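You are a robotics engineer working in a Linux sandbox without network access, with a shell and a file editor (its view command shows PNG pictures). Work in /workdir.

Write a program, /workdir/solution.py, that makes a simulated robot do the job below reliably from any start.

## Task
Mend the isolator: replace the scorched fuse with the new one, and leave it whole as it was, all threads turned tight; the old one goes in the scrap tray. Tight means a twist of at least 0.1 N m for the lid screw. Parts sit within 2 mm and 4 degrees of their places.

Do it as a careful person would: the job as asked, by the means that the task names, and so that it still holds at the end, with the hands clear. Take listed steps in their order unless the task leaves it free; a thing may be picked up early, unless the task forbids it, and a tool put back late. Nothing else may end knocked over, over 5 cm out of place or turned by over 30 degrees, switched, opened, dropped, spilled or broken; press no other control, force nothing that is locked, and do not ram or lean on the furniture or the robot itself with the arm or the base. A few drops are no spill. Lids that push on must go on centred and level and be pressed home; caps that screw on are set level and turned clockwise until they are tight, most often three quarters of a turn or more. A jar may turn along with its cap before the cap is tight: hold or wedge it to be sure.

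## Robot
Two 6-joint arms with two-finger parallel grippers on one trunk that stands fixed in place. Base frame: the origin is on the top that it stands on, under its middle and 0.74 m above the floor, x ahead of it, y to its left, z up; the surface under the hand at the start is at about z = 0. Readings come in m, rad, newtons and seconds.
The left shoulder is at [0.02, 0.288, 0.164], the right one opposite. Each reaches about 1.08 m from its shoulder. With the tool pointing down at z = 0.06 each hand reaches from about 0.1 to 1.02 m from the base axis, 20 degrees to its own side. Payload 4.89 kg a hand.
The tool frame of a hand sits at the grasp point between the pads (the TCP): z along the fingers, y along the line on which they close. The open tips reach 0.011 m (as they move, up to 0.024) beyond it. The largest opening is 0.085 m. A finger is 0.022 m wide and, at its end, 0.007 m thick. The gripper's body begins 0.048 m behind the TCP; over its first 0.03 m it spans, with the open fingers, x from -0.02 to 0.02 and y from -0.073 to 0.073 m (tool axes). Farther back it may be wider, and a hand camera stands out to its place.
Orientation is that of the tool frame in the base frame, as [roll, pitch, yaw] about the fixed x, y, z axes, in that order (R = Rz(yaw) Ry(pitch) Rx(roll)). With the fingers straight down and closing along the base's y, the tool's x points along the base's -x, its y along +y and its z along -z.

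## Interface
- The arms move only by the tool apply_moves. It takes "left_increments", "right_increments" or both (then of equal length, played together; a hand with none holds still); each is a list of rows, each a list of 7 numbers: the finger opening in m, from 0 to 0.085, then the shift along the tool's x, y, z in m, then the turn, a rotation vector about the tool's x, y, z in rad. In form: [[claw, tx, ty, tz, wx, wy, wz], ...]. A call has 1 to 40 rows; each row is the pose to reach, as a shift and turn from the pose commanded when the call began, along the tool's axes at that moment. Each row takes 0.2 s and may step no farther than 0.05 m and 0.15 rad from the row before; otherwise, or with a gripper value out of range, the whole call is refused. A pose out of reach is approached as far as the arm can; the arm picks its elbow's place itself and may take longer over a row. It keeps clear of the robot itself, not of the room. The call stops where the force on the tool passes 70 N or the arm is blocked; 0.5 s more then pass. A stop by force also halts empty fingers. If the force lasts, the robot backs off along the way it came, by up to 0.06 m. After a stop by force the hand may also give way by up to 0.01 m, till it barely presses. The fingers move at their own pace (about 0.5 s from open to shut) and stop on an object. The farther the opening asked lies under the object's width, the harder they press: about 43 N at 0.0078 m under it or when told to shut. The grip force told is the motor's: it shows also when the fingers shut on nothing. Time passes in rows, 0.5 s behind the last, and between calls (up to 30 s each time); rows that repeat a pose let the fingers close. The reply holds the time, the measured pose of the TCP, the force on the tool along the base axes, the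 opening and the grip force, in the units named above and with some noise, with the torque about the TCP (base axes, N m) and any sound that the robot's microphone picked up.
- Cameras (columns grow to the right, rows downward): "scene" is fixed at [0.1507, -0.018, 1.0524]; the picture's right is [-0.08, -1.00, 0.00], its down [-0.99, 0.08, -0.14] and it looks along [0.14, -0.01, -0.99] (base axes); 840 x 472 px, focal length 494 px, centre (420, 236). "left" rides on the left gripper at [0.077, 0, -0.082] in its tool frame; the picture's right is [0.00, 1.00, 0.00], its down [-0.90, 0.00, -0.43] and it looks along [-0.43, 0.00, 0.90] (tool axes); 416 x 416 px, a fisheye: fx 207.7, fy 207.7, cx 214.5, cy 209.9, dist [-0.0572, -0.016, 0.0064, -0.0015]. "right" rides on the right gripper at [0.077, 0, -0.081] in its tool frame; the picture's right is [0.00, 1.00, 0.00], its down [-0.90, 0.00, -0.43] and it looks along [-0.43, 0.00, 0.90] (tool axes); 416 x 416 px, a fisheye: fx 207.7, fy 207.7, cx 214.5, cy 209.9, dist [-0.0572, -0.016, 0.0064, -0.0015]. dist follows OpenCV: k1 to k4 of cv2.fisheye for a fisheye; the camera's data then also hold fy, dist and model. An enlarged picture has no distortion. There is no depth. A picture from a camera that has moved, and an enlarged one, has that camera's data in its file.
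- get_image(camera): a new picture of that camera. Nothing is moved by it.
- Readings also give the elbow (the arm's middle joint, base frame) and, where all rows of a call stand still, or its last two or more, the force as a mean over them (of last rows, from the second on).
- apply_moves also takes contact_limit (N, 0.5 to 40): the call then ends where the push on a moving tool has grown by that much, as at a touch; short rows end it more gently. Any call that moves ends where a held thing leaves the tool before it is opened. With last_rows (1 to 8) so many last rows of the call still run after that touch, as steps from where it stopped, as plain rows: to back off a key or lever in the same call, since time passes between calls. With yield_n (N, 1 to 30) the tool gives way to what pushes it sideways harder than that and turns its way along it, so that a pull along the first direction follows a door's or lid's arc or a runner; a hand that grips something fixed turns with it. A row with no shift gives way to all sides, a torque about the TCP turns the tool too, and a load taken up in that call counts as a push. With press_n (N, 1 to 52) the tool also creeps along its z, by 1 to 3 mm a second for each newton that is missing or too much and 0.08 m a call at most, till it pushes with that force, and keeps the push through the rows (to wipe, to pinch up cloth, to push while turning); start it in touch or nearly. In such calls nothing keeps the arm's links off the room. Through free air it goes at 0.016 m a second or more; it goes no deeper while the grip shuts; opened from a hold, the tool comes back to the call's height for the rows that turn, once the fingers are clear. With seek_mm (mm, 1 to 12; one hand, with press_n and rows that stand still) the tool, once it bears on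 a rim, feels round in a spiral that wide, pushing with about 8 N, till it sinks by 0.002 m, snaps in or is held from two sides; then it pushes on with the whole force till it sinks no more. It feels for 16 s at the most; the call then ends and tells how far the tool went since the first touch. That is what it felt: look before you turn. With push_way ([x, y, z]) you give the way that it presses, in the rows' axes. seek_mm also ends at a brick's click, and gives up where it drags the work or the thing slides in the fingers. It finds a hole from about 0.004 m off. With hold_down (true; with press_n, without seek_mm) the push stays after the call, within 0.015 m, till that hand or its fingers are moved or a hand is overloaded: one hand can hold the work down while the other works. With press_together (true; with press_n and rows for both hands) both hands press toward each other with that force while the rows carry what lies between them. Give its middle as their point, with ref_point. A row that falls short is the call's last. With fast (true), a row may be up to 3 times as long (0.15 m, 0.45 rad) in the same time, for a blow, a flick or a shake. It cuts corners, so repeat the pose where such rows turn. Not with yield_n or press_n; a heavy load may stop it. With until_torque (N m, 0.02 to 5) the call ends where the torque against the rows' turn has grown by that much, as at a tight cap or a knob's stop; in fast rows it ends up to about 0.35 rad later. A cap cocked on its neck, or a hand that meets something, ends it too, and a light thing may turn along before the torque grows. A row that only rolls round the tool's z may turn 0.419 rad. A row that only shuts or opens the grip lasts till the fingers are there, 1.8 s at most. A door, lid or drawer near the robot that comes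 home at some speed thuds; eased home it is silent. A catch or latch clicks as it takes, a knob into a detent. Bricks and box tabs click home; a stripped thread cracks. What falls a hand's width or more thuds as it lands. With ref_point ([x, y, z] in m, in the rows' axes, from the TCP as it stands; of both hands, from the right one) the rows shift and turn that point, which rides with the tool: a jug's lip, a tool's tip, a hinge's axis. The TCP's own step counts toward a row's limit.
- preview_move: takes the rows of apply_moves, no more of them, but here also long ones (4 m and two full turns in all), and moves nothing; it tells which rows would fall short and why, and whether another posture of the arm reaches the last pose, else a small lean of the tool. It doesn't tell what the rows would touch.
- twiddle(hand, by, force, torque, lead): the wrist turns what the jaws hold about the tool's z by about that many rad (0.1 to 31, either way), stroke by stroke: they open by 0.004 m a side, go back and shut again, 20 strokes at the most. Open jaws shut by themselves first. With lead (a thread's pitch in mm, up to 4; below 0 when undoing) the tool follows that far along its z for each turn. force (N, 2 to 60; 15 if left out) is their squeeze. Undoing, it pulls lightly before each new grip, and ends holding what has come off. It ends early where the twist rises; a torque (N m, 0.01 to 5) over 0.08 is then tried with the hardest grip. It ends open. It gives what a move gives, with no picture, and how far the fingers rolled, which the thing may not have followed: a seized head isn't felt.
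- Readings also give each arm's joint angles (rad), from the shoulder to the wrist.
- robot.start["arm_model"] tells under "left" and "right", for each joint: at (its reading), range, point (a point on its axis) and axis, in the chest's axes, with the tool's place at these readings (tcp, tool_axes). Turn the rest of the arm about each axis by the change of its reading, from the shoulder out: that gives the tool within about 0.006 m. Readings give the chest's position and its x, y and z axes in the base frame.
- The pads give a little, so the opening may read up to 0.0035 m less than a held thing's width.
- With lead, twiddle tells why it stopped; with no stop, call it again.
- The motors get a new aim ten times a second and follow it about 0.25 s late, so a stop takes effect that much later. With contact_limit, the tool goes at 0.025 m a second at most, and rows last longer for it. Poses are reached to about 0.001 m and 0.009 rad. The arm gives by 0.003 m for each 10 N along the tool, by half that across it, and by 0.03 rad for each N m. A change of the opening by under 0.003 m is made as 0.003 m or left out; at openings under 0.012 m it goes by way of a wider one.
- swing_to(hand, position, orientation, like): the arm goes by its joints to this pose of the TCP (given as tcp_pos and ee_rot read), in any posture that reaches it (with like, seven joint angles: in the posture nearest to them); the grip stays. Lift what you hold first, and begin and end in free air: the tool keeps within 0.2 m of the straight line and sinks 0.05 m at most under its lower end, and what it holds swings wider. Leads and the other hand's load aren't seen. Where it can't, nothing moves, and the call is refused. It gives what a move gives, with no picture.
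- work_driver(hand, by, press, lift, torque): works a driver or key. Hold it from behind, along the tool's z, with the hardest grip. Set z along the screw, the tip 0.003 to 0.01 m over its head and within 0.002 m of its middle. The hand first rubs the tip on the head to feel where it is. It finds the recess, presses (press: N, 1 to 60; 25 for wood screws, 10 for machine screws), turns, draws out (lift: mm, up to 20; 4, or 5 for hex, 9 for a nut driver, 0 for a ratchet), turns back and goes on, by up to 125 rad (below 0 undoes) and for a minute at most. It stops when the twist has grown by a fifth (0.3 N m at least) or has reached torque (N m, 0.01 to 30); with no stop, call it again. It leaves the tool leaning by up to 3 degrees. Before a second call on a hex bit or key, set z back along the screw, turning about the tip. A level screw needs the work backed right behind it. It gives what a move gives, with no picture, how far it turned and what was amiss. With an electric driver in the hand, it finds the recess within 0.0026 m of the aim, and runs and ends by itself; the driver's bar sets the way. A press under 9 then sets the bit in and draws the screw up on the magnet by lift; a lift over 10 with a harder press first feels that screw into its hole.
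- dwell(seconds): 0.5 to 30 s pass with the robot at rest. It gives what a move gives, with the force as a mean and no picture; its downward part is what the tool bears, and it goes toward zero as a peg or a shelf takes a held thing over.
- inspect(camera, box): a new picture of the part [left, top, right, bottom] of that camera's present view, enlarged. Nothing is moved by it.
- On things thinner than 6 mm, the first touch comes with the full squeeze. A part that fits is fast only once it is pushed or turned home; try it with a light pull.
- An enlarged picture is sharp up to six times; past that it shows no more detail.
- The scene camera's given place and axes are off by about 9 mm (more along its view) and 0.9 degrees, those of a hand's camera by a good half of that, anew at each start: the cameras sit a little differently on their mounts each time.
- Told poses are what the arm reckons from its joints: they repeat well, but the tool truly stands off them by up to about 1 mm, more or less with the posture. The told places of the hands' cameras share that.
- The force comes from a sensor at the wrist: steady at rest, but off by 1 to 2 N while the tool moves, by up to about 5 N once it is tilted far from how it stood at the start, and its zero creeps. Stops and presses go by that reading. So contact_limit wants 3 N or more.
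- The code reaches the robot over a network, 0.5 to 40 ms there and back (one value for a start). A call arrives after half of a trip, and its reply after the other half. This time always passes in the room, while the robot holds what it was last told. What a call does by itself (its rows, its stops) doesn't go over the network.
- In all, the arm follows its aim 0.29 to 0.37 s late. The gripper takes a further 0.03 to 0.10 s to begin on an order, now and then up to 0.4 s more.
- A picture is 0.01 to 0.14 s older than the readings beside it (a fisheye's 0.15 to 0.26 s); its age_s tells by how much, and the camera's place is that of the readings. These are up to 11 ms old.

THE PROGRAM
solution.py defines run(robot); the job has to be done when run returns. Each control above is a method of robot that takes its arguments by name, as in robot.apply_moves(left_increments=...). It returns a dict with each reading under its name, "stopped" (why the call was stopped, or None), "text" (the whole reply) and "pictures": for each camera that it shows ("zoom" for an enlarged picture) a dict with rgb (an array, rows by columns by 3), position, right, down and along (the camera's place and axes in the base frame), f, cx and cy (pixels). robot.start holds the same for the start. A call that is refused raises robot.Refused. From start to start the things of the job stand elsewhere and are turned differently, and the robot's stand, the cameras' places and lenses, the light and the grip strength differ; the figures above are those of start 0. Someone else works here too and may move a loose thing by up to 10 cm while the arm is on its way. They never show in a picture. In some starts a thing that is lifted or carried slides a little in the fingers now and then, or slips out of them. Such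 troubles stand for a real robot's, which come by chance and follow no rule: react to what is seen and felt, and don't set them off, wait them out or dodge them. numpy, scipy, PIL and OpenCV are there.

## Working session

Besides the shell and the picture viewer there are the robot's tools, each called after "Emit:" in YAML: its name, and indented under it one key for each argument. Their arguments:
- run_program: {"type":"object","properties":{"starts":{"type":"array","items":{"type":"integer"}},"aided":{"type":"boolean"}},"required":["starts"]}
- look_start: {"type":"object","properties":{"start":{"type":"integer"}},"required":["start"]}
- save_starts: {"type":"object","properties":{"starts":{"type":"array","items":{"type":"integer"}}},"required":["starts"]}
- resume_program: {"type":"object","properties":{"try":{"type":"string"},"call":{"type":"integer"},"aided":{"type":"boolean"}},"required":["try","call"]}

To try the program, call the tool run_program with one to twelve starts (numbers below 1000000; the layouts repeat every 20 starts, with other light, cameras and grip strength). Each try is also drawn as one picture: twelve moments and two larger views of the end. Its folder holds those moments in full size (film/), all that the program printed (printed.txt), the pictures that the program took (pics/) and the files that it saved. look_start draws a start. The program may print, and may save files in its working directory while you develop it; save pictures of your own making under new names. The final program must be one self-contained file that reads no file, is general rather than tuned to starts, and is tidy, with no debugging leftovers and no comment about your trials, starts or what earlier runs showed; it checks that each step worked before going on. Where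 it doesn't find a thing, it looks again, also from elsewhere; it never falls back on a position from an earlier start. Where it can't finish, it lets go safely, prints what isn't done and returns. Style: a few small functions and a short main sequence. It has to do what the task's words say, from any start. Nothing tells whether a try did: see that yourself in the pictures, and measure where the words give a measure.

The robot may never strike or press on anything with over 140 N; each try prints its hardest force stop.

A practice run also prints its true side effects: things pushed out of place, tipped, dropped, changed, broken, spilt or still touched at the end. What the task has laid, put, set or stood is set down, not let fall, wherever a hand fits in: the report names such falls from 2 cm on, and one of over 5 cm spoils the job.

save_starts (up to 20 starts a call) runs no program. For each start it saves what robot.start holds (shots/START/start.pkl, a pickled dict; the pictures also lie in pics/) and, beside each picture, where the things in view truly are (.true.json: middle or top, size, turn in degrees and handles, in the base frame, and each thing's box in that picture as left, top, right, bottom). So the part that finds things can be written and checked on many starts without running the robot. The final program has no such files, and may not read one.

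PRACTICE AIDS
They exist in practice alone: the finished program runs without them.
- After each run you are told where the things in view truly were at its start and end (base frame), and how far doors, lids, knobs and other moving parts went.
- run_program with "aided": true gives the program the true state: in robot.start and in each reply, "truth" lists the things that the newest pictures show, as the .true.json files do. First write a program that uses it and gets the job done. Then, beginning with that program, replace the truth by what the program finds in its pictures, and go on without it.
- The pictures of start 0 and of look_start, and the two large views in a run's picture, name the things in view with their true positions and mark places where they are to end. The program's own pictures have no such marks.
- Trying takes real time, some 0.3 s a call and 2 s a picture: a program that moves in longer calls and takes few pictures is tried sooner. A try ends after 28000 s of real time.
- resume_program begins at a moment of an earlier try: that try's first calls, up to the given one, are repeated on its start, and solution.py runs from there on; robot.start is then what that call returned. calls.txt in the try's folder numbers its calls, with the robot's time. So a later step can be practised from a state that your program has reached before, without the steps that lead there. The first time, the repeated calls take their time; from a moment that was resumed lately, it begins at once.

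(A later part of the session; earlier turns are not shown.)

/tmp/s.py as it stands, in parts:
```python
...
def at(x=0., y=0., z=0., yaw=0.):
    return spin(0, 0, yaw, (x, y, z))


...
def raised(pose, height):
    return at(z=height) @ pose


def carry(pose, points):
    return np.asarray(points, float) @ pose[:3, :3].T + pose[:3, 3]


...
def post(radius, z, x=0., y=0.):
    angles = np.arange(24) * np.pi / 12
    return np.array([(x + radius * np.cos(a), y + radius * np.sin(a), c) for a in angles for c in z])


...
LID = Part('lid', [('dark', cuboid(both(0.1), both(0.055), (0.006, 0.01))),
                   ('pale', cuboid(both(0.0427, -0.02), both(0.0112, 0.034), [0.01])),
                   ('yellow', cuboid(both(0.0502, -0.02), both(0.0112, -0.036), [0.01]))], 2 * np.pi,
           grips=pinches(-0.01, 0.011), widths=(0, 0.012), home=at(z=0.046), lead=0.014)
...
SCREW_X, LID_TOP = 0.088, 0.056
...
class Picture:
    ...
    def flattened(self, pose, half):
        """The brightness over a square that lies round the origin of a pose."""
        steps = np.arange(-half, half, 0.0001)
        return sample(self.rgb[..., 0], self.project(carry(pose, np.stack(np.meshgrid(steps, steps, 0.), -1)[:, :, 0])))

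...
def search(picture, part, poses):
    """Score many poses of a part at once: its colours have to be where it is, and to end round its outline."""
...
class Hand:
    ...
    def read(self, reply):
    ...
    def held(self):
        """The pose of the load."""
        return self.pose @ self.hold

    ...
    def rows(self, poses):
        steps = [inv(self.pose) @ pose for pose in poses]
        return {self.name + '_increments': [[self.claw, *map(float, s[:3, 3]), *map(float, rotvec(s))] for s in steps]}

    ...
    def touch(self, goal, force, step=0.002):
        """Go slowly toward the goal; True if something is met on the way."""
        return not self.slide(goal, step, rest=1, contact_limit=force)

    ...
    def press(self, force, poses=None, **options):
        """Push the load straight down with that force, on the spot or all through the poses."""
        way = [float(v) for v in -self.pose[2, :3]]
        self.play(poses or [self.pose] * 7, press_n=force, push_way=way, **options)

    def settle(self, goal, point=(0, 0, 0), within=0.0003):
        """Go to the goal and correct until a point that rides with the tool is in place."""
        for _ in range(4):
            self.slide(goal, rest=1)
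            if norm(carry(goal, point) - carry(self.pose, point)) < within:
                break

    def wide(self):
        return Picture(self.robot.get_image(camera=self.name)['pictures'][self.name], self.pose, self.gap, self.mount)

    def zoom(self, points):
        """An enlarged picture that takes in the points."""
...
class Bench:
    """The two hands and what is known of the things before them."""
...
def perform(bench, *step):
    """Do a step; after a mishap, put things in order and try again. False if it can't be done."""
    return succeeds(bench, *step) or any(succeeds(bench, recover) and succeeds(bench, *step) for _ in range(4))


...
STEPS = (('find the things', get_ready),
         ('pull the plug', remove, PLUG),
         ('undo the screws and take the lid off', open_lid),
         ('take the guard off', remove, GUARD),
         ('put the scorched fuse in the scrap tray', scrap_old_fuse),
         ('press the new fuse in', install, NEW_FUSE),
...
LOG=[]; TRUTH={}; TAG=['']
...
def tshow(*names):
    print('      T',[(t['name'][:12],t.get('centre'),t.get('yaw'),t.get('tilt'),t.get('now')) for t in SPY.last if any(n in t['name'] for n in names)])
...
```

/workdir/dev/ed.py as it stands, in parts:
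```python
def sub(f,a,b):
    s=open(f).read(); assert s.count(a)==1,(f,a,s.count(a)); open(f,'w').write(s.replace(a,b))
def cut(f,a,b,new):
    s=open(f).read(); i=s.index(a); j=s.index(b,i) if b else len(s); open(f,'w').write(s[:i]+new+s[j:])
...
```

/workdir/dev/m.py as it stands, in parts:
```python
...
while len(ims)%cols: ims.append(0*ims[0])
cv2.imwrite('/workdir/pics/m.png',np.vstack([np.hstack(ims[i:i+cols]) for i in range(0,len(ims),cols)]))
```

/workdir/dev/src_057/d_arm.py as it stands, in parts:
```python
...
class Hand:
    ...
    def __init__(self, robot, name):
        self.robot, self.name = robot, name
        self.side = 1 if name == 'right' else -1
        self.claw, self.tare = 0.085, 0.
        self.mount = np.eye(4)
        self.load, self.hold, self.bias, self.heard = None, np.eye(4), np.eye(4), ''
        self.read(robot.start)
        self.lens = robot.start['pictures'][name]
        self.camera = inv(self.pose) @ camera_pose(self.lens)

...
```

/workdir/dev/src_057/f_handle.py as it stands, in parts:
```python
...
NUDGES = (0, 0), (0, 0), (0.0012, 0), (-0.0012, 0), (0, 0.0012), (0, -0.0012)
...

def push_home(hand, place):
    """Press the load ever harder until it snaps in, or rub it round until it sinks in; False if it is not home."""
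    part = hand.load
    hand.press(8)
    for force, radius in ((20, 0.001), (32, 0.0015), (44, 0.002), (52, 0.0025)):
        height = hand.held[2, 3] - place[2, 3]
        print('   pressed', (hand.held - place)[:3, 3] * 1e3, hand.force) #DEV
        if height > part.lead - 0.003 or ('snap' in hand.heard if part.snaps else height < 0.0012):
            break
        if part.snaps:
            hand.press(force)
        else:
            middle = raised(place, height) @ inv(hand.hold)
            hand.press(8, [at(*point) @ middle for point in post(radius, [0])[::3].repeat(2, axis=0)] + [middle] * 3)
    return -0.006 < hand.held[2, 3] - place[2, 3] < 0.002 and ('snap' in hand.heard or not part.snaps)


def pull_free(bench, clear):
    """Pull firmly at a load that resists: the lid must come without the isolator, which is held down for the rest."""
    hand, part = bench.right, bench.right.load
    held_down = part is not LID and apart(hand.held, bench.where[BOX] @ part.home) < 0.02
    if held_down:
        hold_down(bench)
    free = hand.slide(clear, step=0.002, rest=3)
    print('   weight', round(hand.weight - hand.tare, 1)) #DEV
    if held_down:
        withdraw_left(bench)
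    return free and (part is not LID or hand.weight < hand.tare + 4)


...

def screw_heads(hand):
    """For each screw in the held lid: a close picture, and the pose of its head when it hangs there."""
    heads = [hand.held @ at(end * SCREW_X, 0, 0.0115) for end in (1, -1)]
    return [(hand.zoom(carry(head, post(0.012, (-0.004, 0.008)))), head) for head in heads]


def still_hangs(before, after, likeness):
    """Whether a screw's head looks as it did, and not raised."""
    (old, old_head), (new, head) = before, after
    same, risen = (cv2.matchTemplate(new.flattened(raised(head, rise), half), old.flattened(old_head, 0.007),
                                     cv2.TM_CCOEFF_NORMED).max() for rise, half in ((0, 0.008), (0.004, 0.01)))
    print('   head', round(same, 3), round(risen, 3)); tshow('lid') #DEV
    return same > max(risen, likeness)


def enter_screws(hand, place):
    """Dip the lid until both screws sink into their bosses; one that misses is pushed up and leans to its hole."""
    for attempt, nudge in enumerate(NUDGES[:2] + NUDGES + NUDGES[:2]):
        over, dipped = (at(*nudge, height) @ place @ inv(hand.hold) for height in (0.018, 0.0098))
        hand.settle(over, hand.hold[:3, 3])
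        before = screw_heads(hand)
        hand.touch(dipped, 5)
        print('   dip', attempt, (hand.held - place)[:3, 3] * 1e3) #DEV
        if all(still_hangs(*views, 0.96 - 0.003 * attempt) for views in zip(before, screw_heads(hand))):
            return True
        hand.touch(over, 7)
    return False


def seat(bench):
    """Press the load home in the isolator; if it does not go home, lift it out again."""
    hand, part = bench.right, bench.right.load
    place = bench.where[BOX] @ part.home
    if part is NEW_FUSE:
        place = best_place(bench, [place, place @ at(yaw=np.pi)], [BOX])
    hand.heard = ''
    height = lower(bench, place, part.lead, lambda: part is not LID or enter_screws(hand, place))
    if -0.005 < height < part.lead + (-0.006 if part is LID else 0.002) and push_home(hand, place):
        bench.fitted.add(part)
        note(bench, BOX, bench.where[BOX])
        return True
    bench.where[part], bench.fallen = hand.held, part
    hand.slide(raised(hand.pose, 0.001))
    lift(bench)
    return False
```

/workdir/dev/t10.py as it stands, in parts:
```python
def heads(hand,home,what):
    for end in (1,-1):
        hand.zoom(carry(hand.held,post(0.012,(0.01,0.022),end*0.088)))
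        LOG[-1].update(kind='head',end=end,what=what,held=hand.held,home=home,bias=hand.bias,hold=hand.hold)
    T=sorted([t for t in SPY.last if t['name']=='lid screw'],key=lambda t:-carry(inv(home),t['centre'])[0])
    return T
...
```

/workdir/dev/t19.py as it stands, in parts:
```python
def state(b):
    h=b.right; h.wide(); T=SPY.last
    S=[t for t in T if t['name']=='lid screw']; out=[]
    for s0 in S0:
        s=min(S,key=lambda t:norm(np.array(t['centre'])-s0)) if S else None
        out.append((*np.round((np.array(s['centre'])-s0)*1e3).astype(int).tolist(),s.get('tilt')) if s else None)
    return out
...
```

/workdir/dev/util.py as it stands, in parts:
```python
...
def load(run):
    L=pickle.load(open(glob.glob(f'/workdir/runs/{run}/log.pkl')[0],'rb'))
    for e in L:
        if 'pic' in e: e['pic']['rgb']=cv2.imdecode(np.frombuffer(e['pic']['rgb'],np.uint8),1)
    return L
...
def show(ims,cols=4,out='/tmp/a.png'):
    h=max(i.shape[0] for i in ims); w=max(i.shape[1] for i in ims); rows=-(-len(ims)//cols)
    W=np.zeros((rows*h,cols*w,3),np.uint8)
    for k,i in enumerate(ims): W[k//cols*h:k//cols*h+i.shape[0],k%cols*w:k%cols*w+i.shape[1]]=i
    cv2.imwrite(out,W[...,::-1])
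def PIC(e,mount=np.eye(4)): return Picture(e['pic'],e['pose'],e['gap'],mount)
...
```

```bash
cd /workdir/dev && cat > z1.py <<'E'
exec(open('util.py').read())
import re
R=[]
for s in (5050,3230,3083,406,411,504):
    L=pickle.load(open(f'/workdir/runs/062_start{s}/log.pkl','rb'))
    lines=[l for l in open(f'/workdir/runs/062_start{s}/out.txt') if re.match('@@ [A-D]',l)]
    first=[i for i,e in enumerate(L) if e.get('kind')=='gauge' and e.get('part')=='lid'][1]
    W=[]
    for e in L[first:]:
        if e.get('kind')=='gauge': hold=inv(e['pose'])@e['guess']
        if e['pic'].get('model')=='fisheye':
            e['pic']['rgb']=cv2.imdecode(np.frombuffer(e['pic']['rgb'],np.uint8),1); e['hold']=hold; W.append(e)
    print(s,len(W),len(lines))
    for k,l in enumerate(lines): R.append((s,k,l,W[3*k:3*k+3]))
pickle.dump(R,open('/tmp/heads.pkl','wb'))
E
python3 z1.py; cat > z2.py <<'E'
exec(open('util.py').read())
import re
R=pickle.load(open('/tmp/heads.pkl','rb')); ims=[]; rows=[]
for s,k,l,W in R:
    parts=l.split('|'); hs=[float(re.search(r'\[([^\]]*)\]',p).group(1).split()[2])/1e3 for p in parts]
    P=[PIC(e,e['mount']) for e in W]; held=[e['pose']@e['hold'] for e in W]
    for end in (1,-1):
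        h0=held[0]@at(end*SCREW_X,0,0.0115)
        def tr(e):
            S=[t for t in e['truth'] if t['name']=='lid screw']; t=min(S,key=lambda t:norm(np.array(t['centre'])-h0[:3,3])); return np.array(t['centre'])*1e3,t['tilt']
        for j in (1,2):
            if j==2 and 'BAD' in l: continue
            h1=raised(h0,max(hs[j],0.004)-hs[0])
            a,b=P[0].flattened(h0,0.007),P[j].flattened(h1,0.014)
            m=cv2.matchTemplate(cv2.GaussianBlur(b,(0,0),12),cv2.GaussianBlur(a,(0,0),12),cv2.TM_CCOEFF_NORMED)
            _,v,_,loc=cv2.minMaxLoc(m); sh=(np.array(loc)-70)/10
            d=tr(W[j])[0]-tr(W[0])[0]; tilt=tr(W[j])[1]; rise=d[2]-(h1-h0)[2,3]*1e3
            rows.append((norm(sh),s,k,j,end,sh,v,norm(d[:2]),rise,tilt,P[0].flattened(h0,0.014),b))
rows.sort(key=lambda r:-r[0])
print(len(rows),np.percentile([r[0] for r in rows if r[7]<2.5 and r[9]<6],[50,80,90,95,99]))
sel=[r for r in rows if r[0]>2.2 or r[7]>2.9 or r[9]>11]
for r in sel:
    print(r[1:5],r[5],round(r[6],2),'true d %.1f rise %.1f tilt %d'%r[7:10])
    im=cv2.cvtColor(cv2.resize(np.hstack(r[10:12]).astype(np.uint8),(260,130)),cv2.COLOR_GRAY2RGB); cv2.putText(im,'%d %d %d %d: %.1f d%.0f t%d'%(*r[1:5],r[0],r[7],r[9]),(2,12),0,0.45,(255,255,0),1); ims.append(im)
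show(ims,5,'/workdir/pics/m.png')
E
python3 z2.py
```

```text
5050 15 5
3230 105 35
3083 81 27
406 42 14
411 63 21
504 81 27
452 [1.0198 1.8379 2.6701 3.6331 7.0353]
(406, 3, 1, 1) [-7.  7.] 0.75 true d 5.8 rise 2.4 tilt 38
(406, 6, 1, -1) [ 7. -7.] 0.82 true d 3.2 rise 5.3 tilt 19
(504, 13, 2, -1) [ 7. -7.] 0.63 true d 1.0 rise 1.1 tilt 0
(411, 15, 2, -1) [-5.3  5.6] 0.92 true d 3.6 rise 3.0 tilt 12
(3230, 2, 2, -1) [7. 2.] 0.8 true d 2.0 rise -5.8 tilt 0
(3230, 2, 1, -1) [7.  1.9] 0.85 true d 2.0 rise -5.8 tilt 0
(411, 17, 2, -1) [ 6.8 -2.4] 0.88 true d 5.0 rise 4.7 tilt 32
(411, 5, 1, -1) [-7.  -1.5] 0.77 true d 3.6 rise 2.9 tilt 34
(411, 13, 1, 1) [-7.   1.5] 0.94 true d 1.4 rise -2.8 tilt 14
(411, 18, 2, -1) [-7.   0.8] 0.87 true d 1.4 rise 6.1 tilt 0
(411, 18, 1, -1) [-7.  -0.7] 0.94 true d 1.0 rise 4.3 tilt 2
(411, 20, 2, -1) [-7.   0.6] 0.95 true d 0.0 rise 5.6 tilt 0
(411, 20, 1, -1) [-7.   0.5] 0.95 true d 0.0 rise 5.5 tilt 0
(411, 17, 1, -1) [-7.  -0.4] 0.96 true d 0.0 rise 5.7 tilt 1
(411, 19, 1, -1) [-7.  -0.4] 0.95 true d 0.0 rise 6.0 tilt 0
(411, 19, 2, -1) [-7.  -0.3] 0.93 true d 0.0 rise 6.0 tilt 0
(406, 5, 1, -1) [-7.   0.1] 0.77 true d 5.4 rise 2.3 tilt 1
(406, 11, 1, 1) [0. 7.] 0.98 true d 1.0 rise 3.9 tilt 11
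(411, 13, 1, -1) [-6.3 -1.4] 0.84 true d 1.0 rise 13.2 tilt 26
(3083, 6, 1, -1) [-6.   1.5] 0.95 true d 6.4 rise 5.2 tilt 28
(406, 2, 2, -1) [-6.1  0.6] 0.97 true d 2.2 rise 3.6 tilt 8
(406, 10, 2, -1) [-4.8 -3.7] 0.99 true d 3.0 rise 4.5 tilt 5
(411, 16, 1, -1) [3.9 3.9] 0.95 true d 3.6 rise 5.2 tilt 31
(406, 2, 1, -1) [-5.2  1.2] 0.98 true d 3.2 rise 2.6 tilt 6
(411, 14, 1, -1) [-5.3 -0.1] 0.97 true d 0.0 rise 4.0 tilt 2
(411, 14, 2, -1) [-4.8 -1.2] 0.94 true d 0.0 rise 4.0 tilt 6
(3230, 23, 2, -1) [ 1.3 -4.7] 0.31 true d 1.4 rise -0.0 tilt 0
(3083, 24, 1, -1) [-4.1  2.6] 0.94 true d 1.4 rise 1.3 tilt 14
(3230, 0, 1, 1) [-3.   3.7] 0.98 true d 6.4 rise 2.0 tilt 7
(411, 15, 1, -1) [-4.7  0.4] 0.95 true d 1.0 rise 3.0 tilt 2
(411, 9, 1, 1) [2.6 3.7] 0.99 true d 4.1 rise 6.1 tilt 2
(504, 11, 1, 1) [-1.2  4.3] 0.99 true d 5.0 rise -0.1 tilt 4
(3230, 19, 2, -1) [4.2 1.3] 0.69 true d 0.0 rise -0.4 tilt 4
(406, 6, 1, 1) [4.1 0.1] 0.96 true d 2.2 rise 4.3 tilt 13
(504, 21, 1, -1) [4.1 0.1] 0.99 true d 0.0 rise -1.5 tilt 5
(3230, 19, 2, 1) [ 3.9 -1. ] 0.96 true d 1.0 rise 8.6 tilt 0
(504, 26, 1, 1) [-4.  0.] 0.99 true d 1.0 rise -1.7 tilt 0
(406, 8, 1, -1) [-3.9 -0.4] 0.97 true d 1.0 rise 1.2 tilt 9
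(406, 9, 1, -1) [-3.6  1.5] 0.99 true d 4.5 rise 0.8 tilt 3
(3230, 19, 1, 1) [3.8 0.3] 0.98 true d 1.0 rise 7.1 tilt 0
(3230, 23, 1, 1) [1.4 3.5] 0.99 true d 0.0 rise -1.0 tilt 0
(5050, 4, 1, -1) [2.2 3. ] 0.98 true d 5.1 rise 0.3 tilt 5
(406, 7, 1, -1) [ 3.4 -1.4] 0.98 true d 1.4 rise -1.1 tilt 0
(3230, 25, 1, 1) [-2.1  3. ] 0.97 true d 5.0 rise 1.0 tilt 2
(411, 9, 1, -1) [ 3.6 -0.4] 0.99 true d 1.0 rise -2.9 tilt 0
(504, 26, 2, 1) [-3.6  0. ] 0.99 true d 1.0 rise -1.6 tilt 0
(406, 7, 2, -1) [ 3.1 -1.8] 0.96 true d 1.4 rise -1.1 tilt 0
(504, 1, 1, -1) [3.5 0. ] 0.99 true d 1.0 rise -1.4 tilt 0
(406, 11, 1, -1) [2.2 2.7] 0.99 true d 2.8 rise 2.9 tilt 24
(504, 23, 1, -1) [-3.2  0.8] 0.99 true d 1.4 rise 3.0 tilt 0
(3230, 13, 1, -1) [ 2.2 -2.3] 0.98 true d 1.4 rise -1.2 tilt 0
(3230, 13, 2, -1) [ 2.  -2.4] 0.97 true d 1.4 rise -1.2 tilt 0
(3230, 25, 2, 1) [-2.   2.4] 0.97 true d 5.0 rise 1.0 tilt 4
(3230, 9, 1, -1) [ 3.  -0.5] 0.99 true d 1.4 rise -1.0 tilt 0
(3230, 32, 1, -1) [2.9 0.8] 0.95 true d 1.4 rise 0.3 tilt 0
(3230, 2, 2, 1) [3.  0.2] 0.93 true d 0.0 rise 10.2 tilt 0
(3230, 5, 1, -1) [3.  0.2] 0.98 true d 1.0 rise -1.2 tilt 0
(3230, 1, 1, 1) [-2.7  1.3] 0.98 true d 3.0 rise 2.6 tilt 6
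(3230, 9, 2, -1) [ 2.9 -0.4] 0.99 true d 1.4 rise -1.0 tilt 0
(504, 21, 2, 1) [ 2.8 -0.8] 0.99 true d 0.0 rise 6.3 tilt 0
(3230, 5, 2, -1) [ 2.9 -0.1] 0.98 true d 1.0 rise -1.2 tilt 0
(411, 4, 2, -1) [ 2.8 -0.6] 0.99 true d 1.4 rise -1.3 tilt 0
(411, 3, 2, -1) [2.8 0.5] 0.98 true d 1.4 rise -0.9 tilt 0
(3083, 25, 1, -1) [-2.2  1.8] 0.95 true d 1.0 rise 0.6 tilt 10
(3230, 18, 1, 1) [-1.3  2.5] 0.97 true d 3.6 rise 1.6 tilt 5
(3230, 2, 1, 1) [2.8 0.1] 0.94 true d 0.0 rise 10.2 tilt 0
(504, 1, 2, -1) [2.8 0.1] 0.99 true d 1.0 rise -1.4 tilt 0
(3083, 22, 1, 1) [0.  2.8] 0.97 true d 4.2 rise 2.0 tilt 1
(3230, 34, 2, -1) [2.7 0.6] 0.97 true d 1.0 rise -1.4 tilt 0
(3230, 18, 2, 1) [-1.1  2.5] 0.98 true d 3.6 rise 2.6 tilt 5
(3230, 10, 1, -1) [ 2.7 -0.4] 0.99 true d 0.0 rise -2.3 tilt 0
(3083, 18, 1, 1) [-0.5  2.6] 0.97 true d 0.0 rise 1.3 tilt 13
(406, 1, 1, -1) [2.6 0.4] 0.99 true d 1.4 rise -1.2 tilt 0
(504, 22, 1, 1) [ 2.5 -0.8] 0.93 true d 1.4 rise -2.5 tilt 0
(3230, 10, 2, -1) [ 2.6 -0.2] 0.98 true d 0.0 rise -2.3 tilt 0
(411, 2, 2, -1) [ 2.6 -0.2] 0.98 true d 0.0 rise -1.1 tilt 0
(411, 4, 1, -1) [ 2.6 -0.2] 0.99 true d 1.4 rise -1.3 tilt 0
(504, 22, 2, 1) [ 2.4 -1. ] 0.92 true d 1.4 rise -2.0 tilt 0
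(3230, 32, 1, 1) [ 0.9 -2.4] 0.98 true d 1.4 rise -0.7 tilt 0
(504, 17, 1, -1) [ 1.8 -1.8] 0.98 true d 2.2 rise -0.7 tilt 0
(504, 11, 2, 1) [-0.3  2.5] 0.99 true d 4.0 rise 1.1 tilt 4
(3230, 30, 2, -1) [ 1.9 -1.6] 0.97 true d 0.0 rise 0.1 tilt 0
(3230, 1, 2, 1) [-1.8  1.7] 0.97 true d 3.2 rise 2.6 tilt 7
(3230, 8, 2, -1) [ 2.4 -0.4] 0.98 true d 1.0 rise -1.4 tilt 0
(3230, 32, 2, -1) [2.2 1. ] 0.96 true d 1.4 rise 0.3 tilt 0
(406, 5, 1, 1) [-2.2  1. ] 1.0 true d 3.6 rise 0.3 tilt 0
(3083, 1, 1, -1) [2.4 0.2] 0.99 true d 1.0 rise -0.6 tilt 0
(3230, 0, 1, -1) [-2.2 -0.8] 0.98 true d 1.0 rise 0.0 tilt 6
(3230, 32, 2, 1) [ 0.6 -2.2] 0.99 true d 1.4 rise -0.7 tilt 0
(504, 10, 1, 1) [-0.4  2.2] 0.98 true d 3.0 rise 1.6 tilt 1
(504, 19, 1, -1) [-1.3 -1.8] 0.99 true d 1.0 rise 0.0 tilt 7
(504, 22, 2, -1) [-1.4 -1.7] 0.98 true d 0.0 rise 3.0 tilt 0
(411, 12, 2, -1) [0.3 2. ] 0.98 true d 4.0 rise 1.6 tilt 5
(3083, 22, 2, 1) [-1.3  0.6] 0.98 true d 3.2 rise 2.1 tilt 7
(406, 8, 1, 1) [-1.4 -0.3] 1.0 true d 0.0 rise 1.2 tilt 12
(3230, 14, 1, 1) [-1.3  0.2] 0.98 true d 4.1 rise 1.6 tilt 12
(504, 14, 1, -1) [0.5 1.1] 0.9 true d 3.2 rise 2.5 tilt 5
(411, 12, 1, -1) [0.1 1.2] 0.98 true d 3.0 rise 1.6 tilt 3
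(3230, 27, 1, -1) [0.5 0.3] 0.97 true d 0.0 rise -0.1 tilt 12
(504, 15, 1, -1) [-0.3 -0.1] 1.0 true d 1.0 rise -0.2 tilt 45
```

View /workdir/pics/m.png

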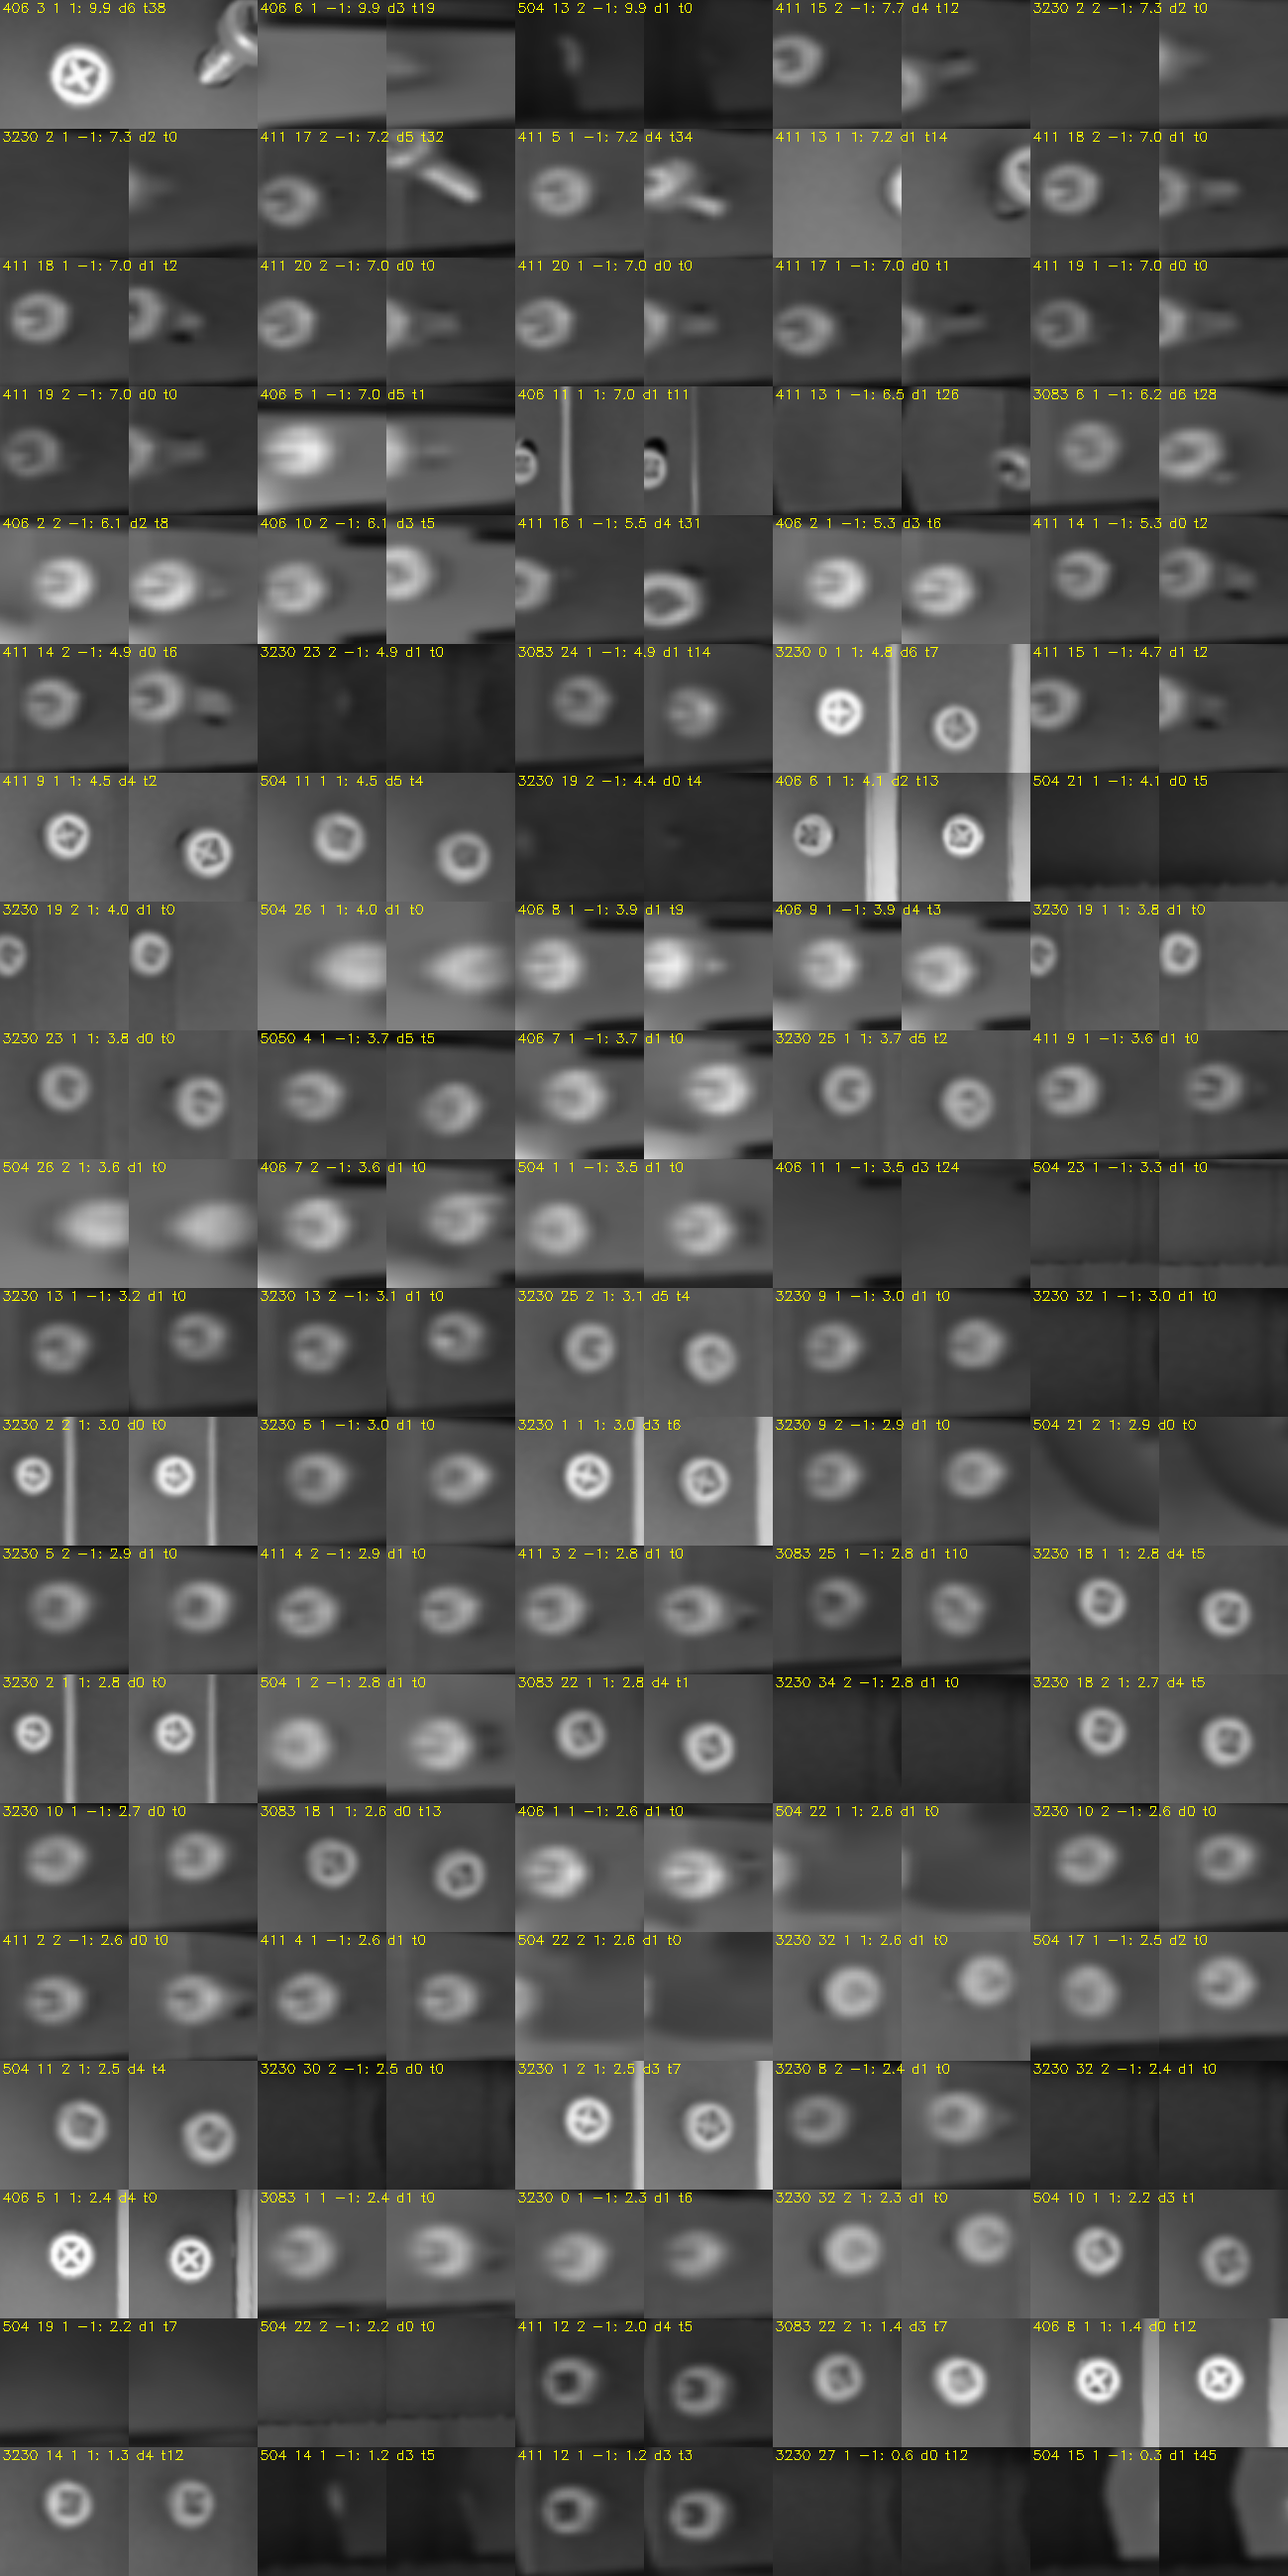

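```bash
cd /workdir/dev && rm -f ../runs/062_*/log.pkl && cat > e58.py <<'E'
from ed import *
cut(F,'def push_home(hand, place):','def pull_free(','')
cut(F,'def screw_heads(hand):','def still_hangs(','''def screw_heads(hand, lid):
    """For each screw of the lid: a close picture, and the pose of its head when it hangs in a lid at that pose."""
    heads = [lid @ at(end * SCREW_X, 0, 0.0115) for end in (1, -1)]
    return [(hand.zoom(carry(head, post(0.012, (-0.004, 0.008)))), head) for head in heads]


''')
cut(F,'def enter_screws(hand, place):','def seat(bench):','''def enter_screws(hand, place):
    """Dip the lid until both screws sink into their bosses; one that misses is pushed up and leans to its hole."""
    for attempt, nudge in enumerate(NUDGES[:2] + NUDGES + NUDGES[:2]):
        over, dipped = (at(*nudge, height) @ place @ inv(hand.hold) for height in (0.018, 0.0098))
        hand.settle(over, hand.hold[:3, 3])
        before = screw_heads(hand, hand.held)
        hand.touch(dipped, 5)
        print('   dip', attempt, (hand.held - place)[:3, 3] * 1e3) #DEV
        after = screw_heads(hand, hand.held)
        if all(still_hangs(*views, 0.96 - 0.003 * attempt) for views in zip(before, after)):
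            hand.dipped = hand.held, after
            return True
        hand.touch(over, 7)
    return False


def screws_stand(hand, place):
    """Whether both screws are still in their bosses, where they stop sinking shortly before the lid is home."""
    lid, before = hand.dipped
    sunk = raised(lid, max(hand.held[2, 3], place[2, 3] + 0.0035) - lid[2, 3])
    for (old, old_head), (new, head) in zip(before, screw_heads(hand, sunk)):
        views = new.flattened(head, 0.014), old.flattened(old_head, 0.007)
        match = cv2.matchTemplate(*(cv2.GaussianBlur(view, (0, 0), 12) for view in views), cv2.TM_CCOEFF_NORMED)
        print('   stand', (np.array(cv2.minMaxLoc(match)[3]) - len(match) / 2) / 10, round(match.max(), 2)) #DEV
        if norm(np.array(cv2.minMaxLoc(match)[3]) / len(match) - 0.5) > 0.25:
            print('!! astray'); tshow('lid') #DEV
            return False
    return True


def push_home(hand, place):
    """Press the load ever harder until it snaps in, or rub it round until it sinks in; False if it is not home."""
    part = hand.load
    for force, radius in ((8, 0), (20, 0.001), (32, 0.0015), (44, 0.002), (52, 0.0025)):
        if part.snaps or not radius:
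            hand.press(force)
        else:
            middle = raised(place, hand.held[2, 3] - place[2, 3]) @ inv(hand.hold)
            hand.press(8, [at(*point) @ middle for point in post(radius, [0])[::3].repeat(2, axis=0)] + [middle] * 3)
        height = hand.held[2, 3] - place[2, 3]
        print('   pressed', (hand.held - place)[:3, 3] * 1e3, hand.force) #DEV
        if part is LID and not screws_stand(hand, place):
            return False
        if height > part.lead - 0.003 or ('snap' in hand.heard if part.snaps else height < 0.0012):
            break
    return -0.006 < height < 0.002 and ('snap' in hand.heard or not part.snaps)


''')
sub(D,"self.claw, self.tare = 0.085, 0.","self.claw, self.tare, self.dipped = 0.085, 0., None")
E
cat ed.py; PYTHONPATH=. python3 e58.py && diff <(cat src_057/*.py) <(cat src/*.py) | grep -c '^[<>]'; grep -n "^def " src/f_handle.py | tr '\n' ' '
cat > t20.py <<'E'
RNG=[None]
_lower=lower
def lower(b,place,*a):
    if b.right.load is LID and a:
        g=RNG[0]; an,r=g.uniform(0,6.28),0.001*np.sqrt(g.uniform(0,1)); place[:2,3]+=r*np.cos(an),r*np.sin(an)
    return _lower(b,place,*a)
def main(robot):
    b=Bench(robot); h=b.right; RNG[0]=np.random.default_rng(int(abs(robot.start['right_tcp_pos'][0])*1e4))
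    for name,*step in STEPS[:3]: perform(b,*step)
    for k in range(12):
        print('== cycle',k,SPY.n); n=SPY.n; LOG.clear()
        ok=perform(b,install,LID); h.wide()
        S=[(t['centre'][2],t['tilt']) for t in SPY.last if t['name'] in('lid screw','isolator lid')]
        print('@@',k,ok,SPY.n-n,S)
        if not ok or any(s[1]>50 for s in S): break
        if not perform(b,remove,LID): break
    print('== end')
E
./mk.sh t20
```

```text
def sub(f,a,b):
    s=open(f).read(); assert s.count(a)==1,(f,a,s.count(a)); open(f,'w').write(s.replace(a,b))
def cut(f,a,b,new):
    s=open(f).read(); i=s.index(a); j=s.index(b,i) if b else len(s); open(f,'w').write(s[:i]+new+s[j:])
A,P,V,D,E,F,G,H=['src/'+n+'.py' for n in 'a_geom b0_parts c_vision d_arm e_bench f_handle g_driver h_job'.split()]
63
5:def note(bench, part, pose): 16:def landmark(bench, part): 23:def unmasked(hand, picture): 30:def sight(bench, part): 45:def spot(bench, part, pictures): 60:def seek(bench, part, pictures=None): 67:def visit(bench, part, view): 81:def views_round(bench, part, span): 95:def find_fallen(bench, part): 112:def measure_camera(bench): 135:def get_ready(bench): 150:def strain(pose): 156:def plain(part, grip): 162:def from_above(tool): 166:def best_attitude(part, grip): 172:def best_grip(bench, part, place, tried=()): 188:def best_place(bench, places, ignore=()): 194:def pinch(bench, part, grip): 215:def grasp(bench, part): 228:def release(bench): 236:def hold_down(bench): 256:def withdraw_left(bench): 263:def pull_free(bench, clear): 276:def lift(bench): 292:def take(bench, part): 297:def lower(bench, place, lead=0.01, ready=lambda: True): 311:def bare_ground(bench): 321:def free_place(bench): 344:def park(bench): 357:def screw_heads(hand, lid): 363:def still_hangs(before, after, likeness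): 372:def enter_screws(hand, place): 388:def screws_stand(hand, place): 402:def push_home(hand, place): 420:def seat(bench): 
```

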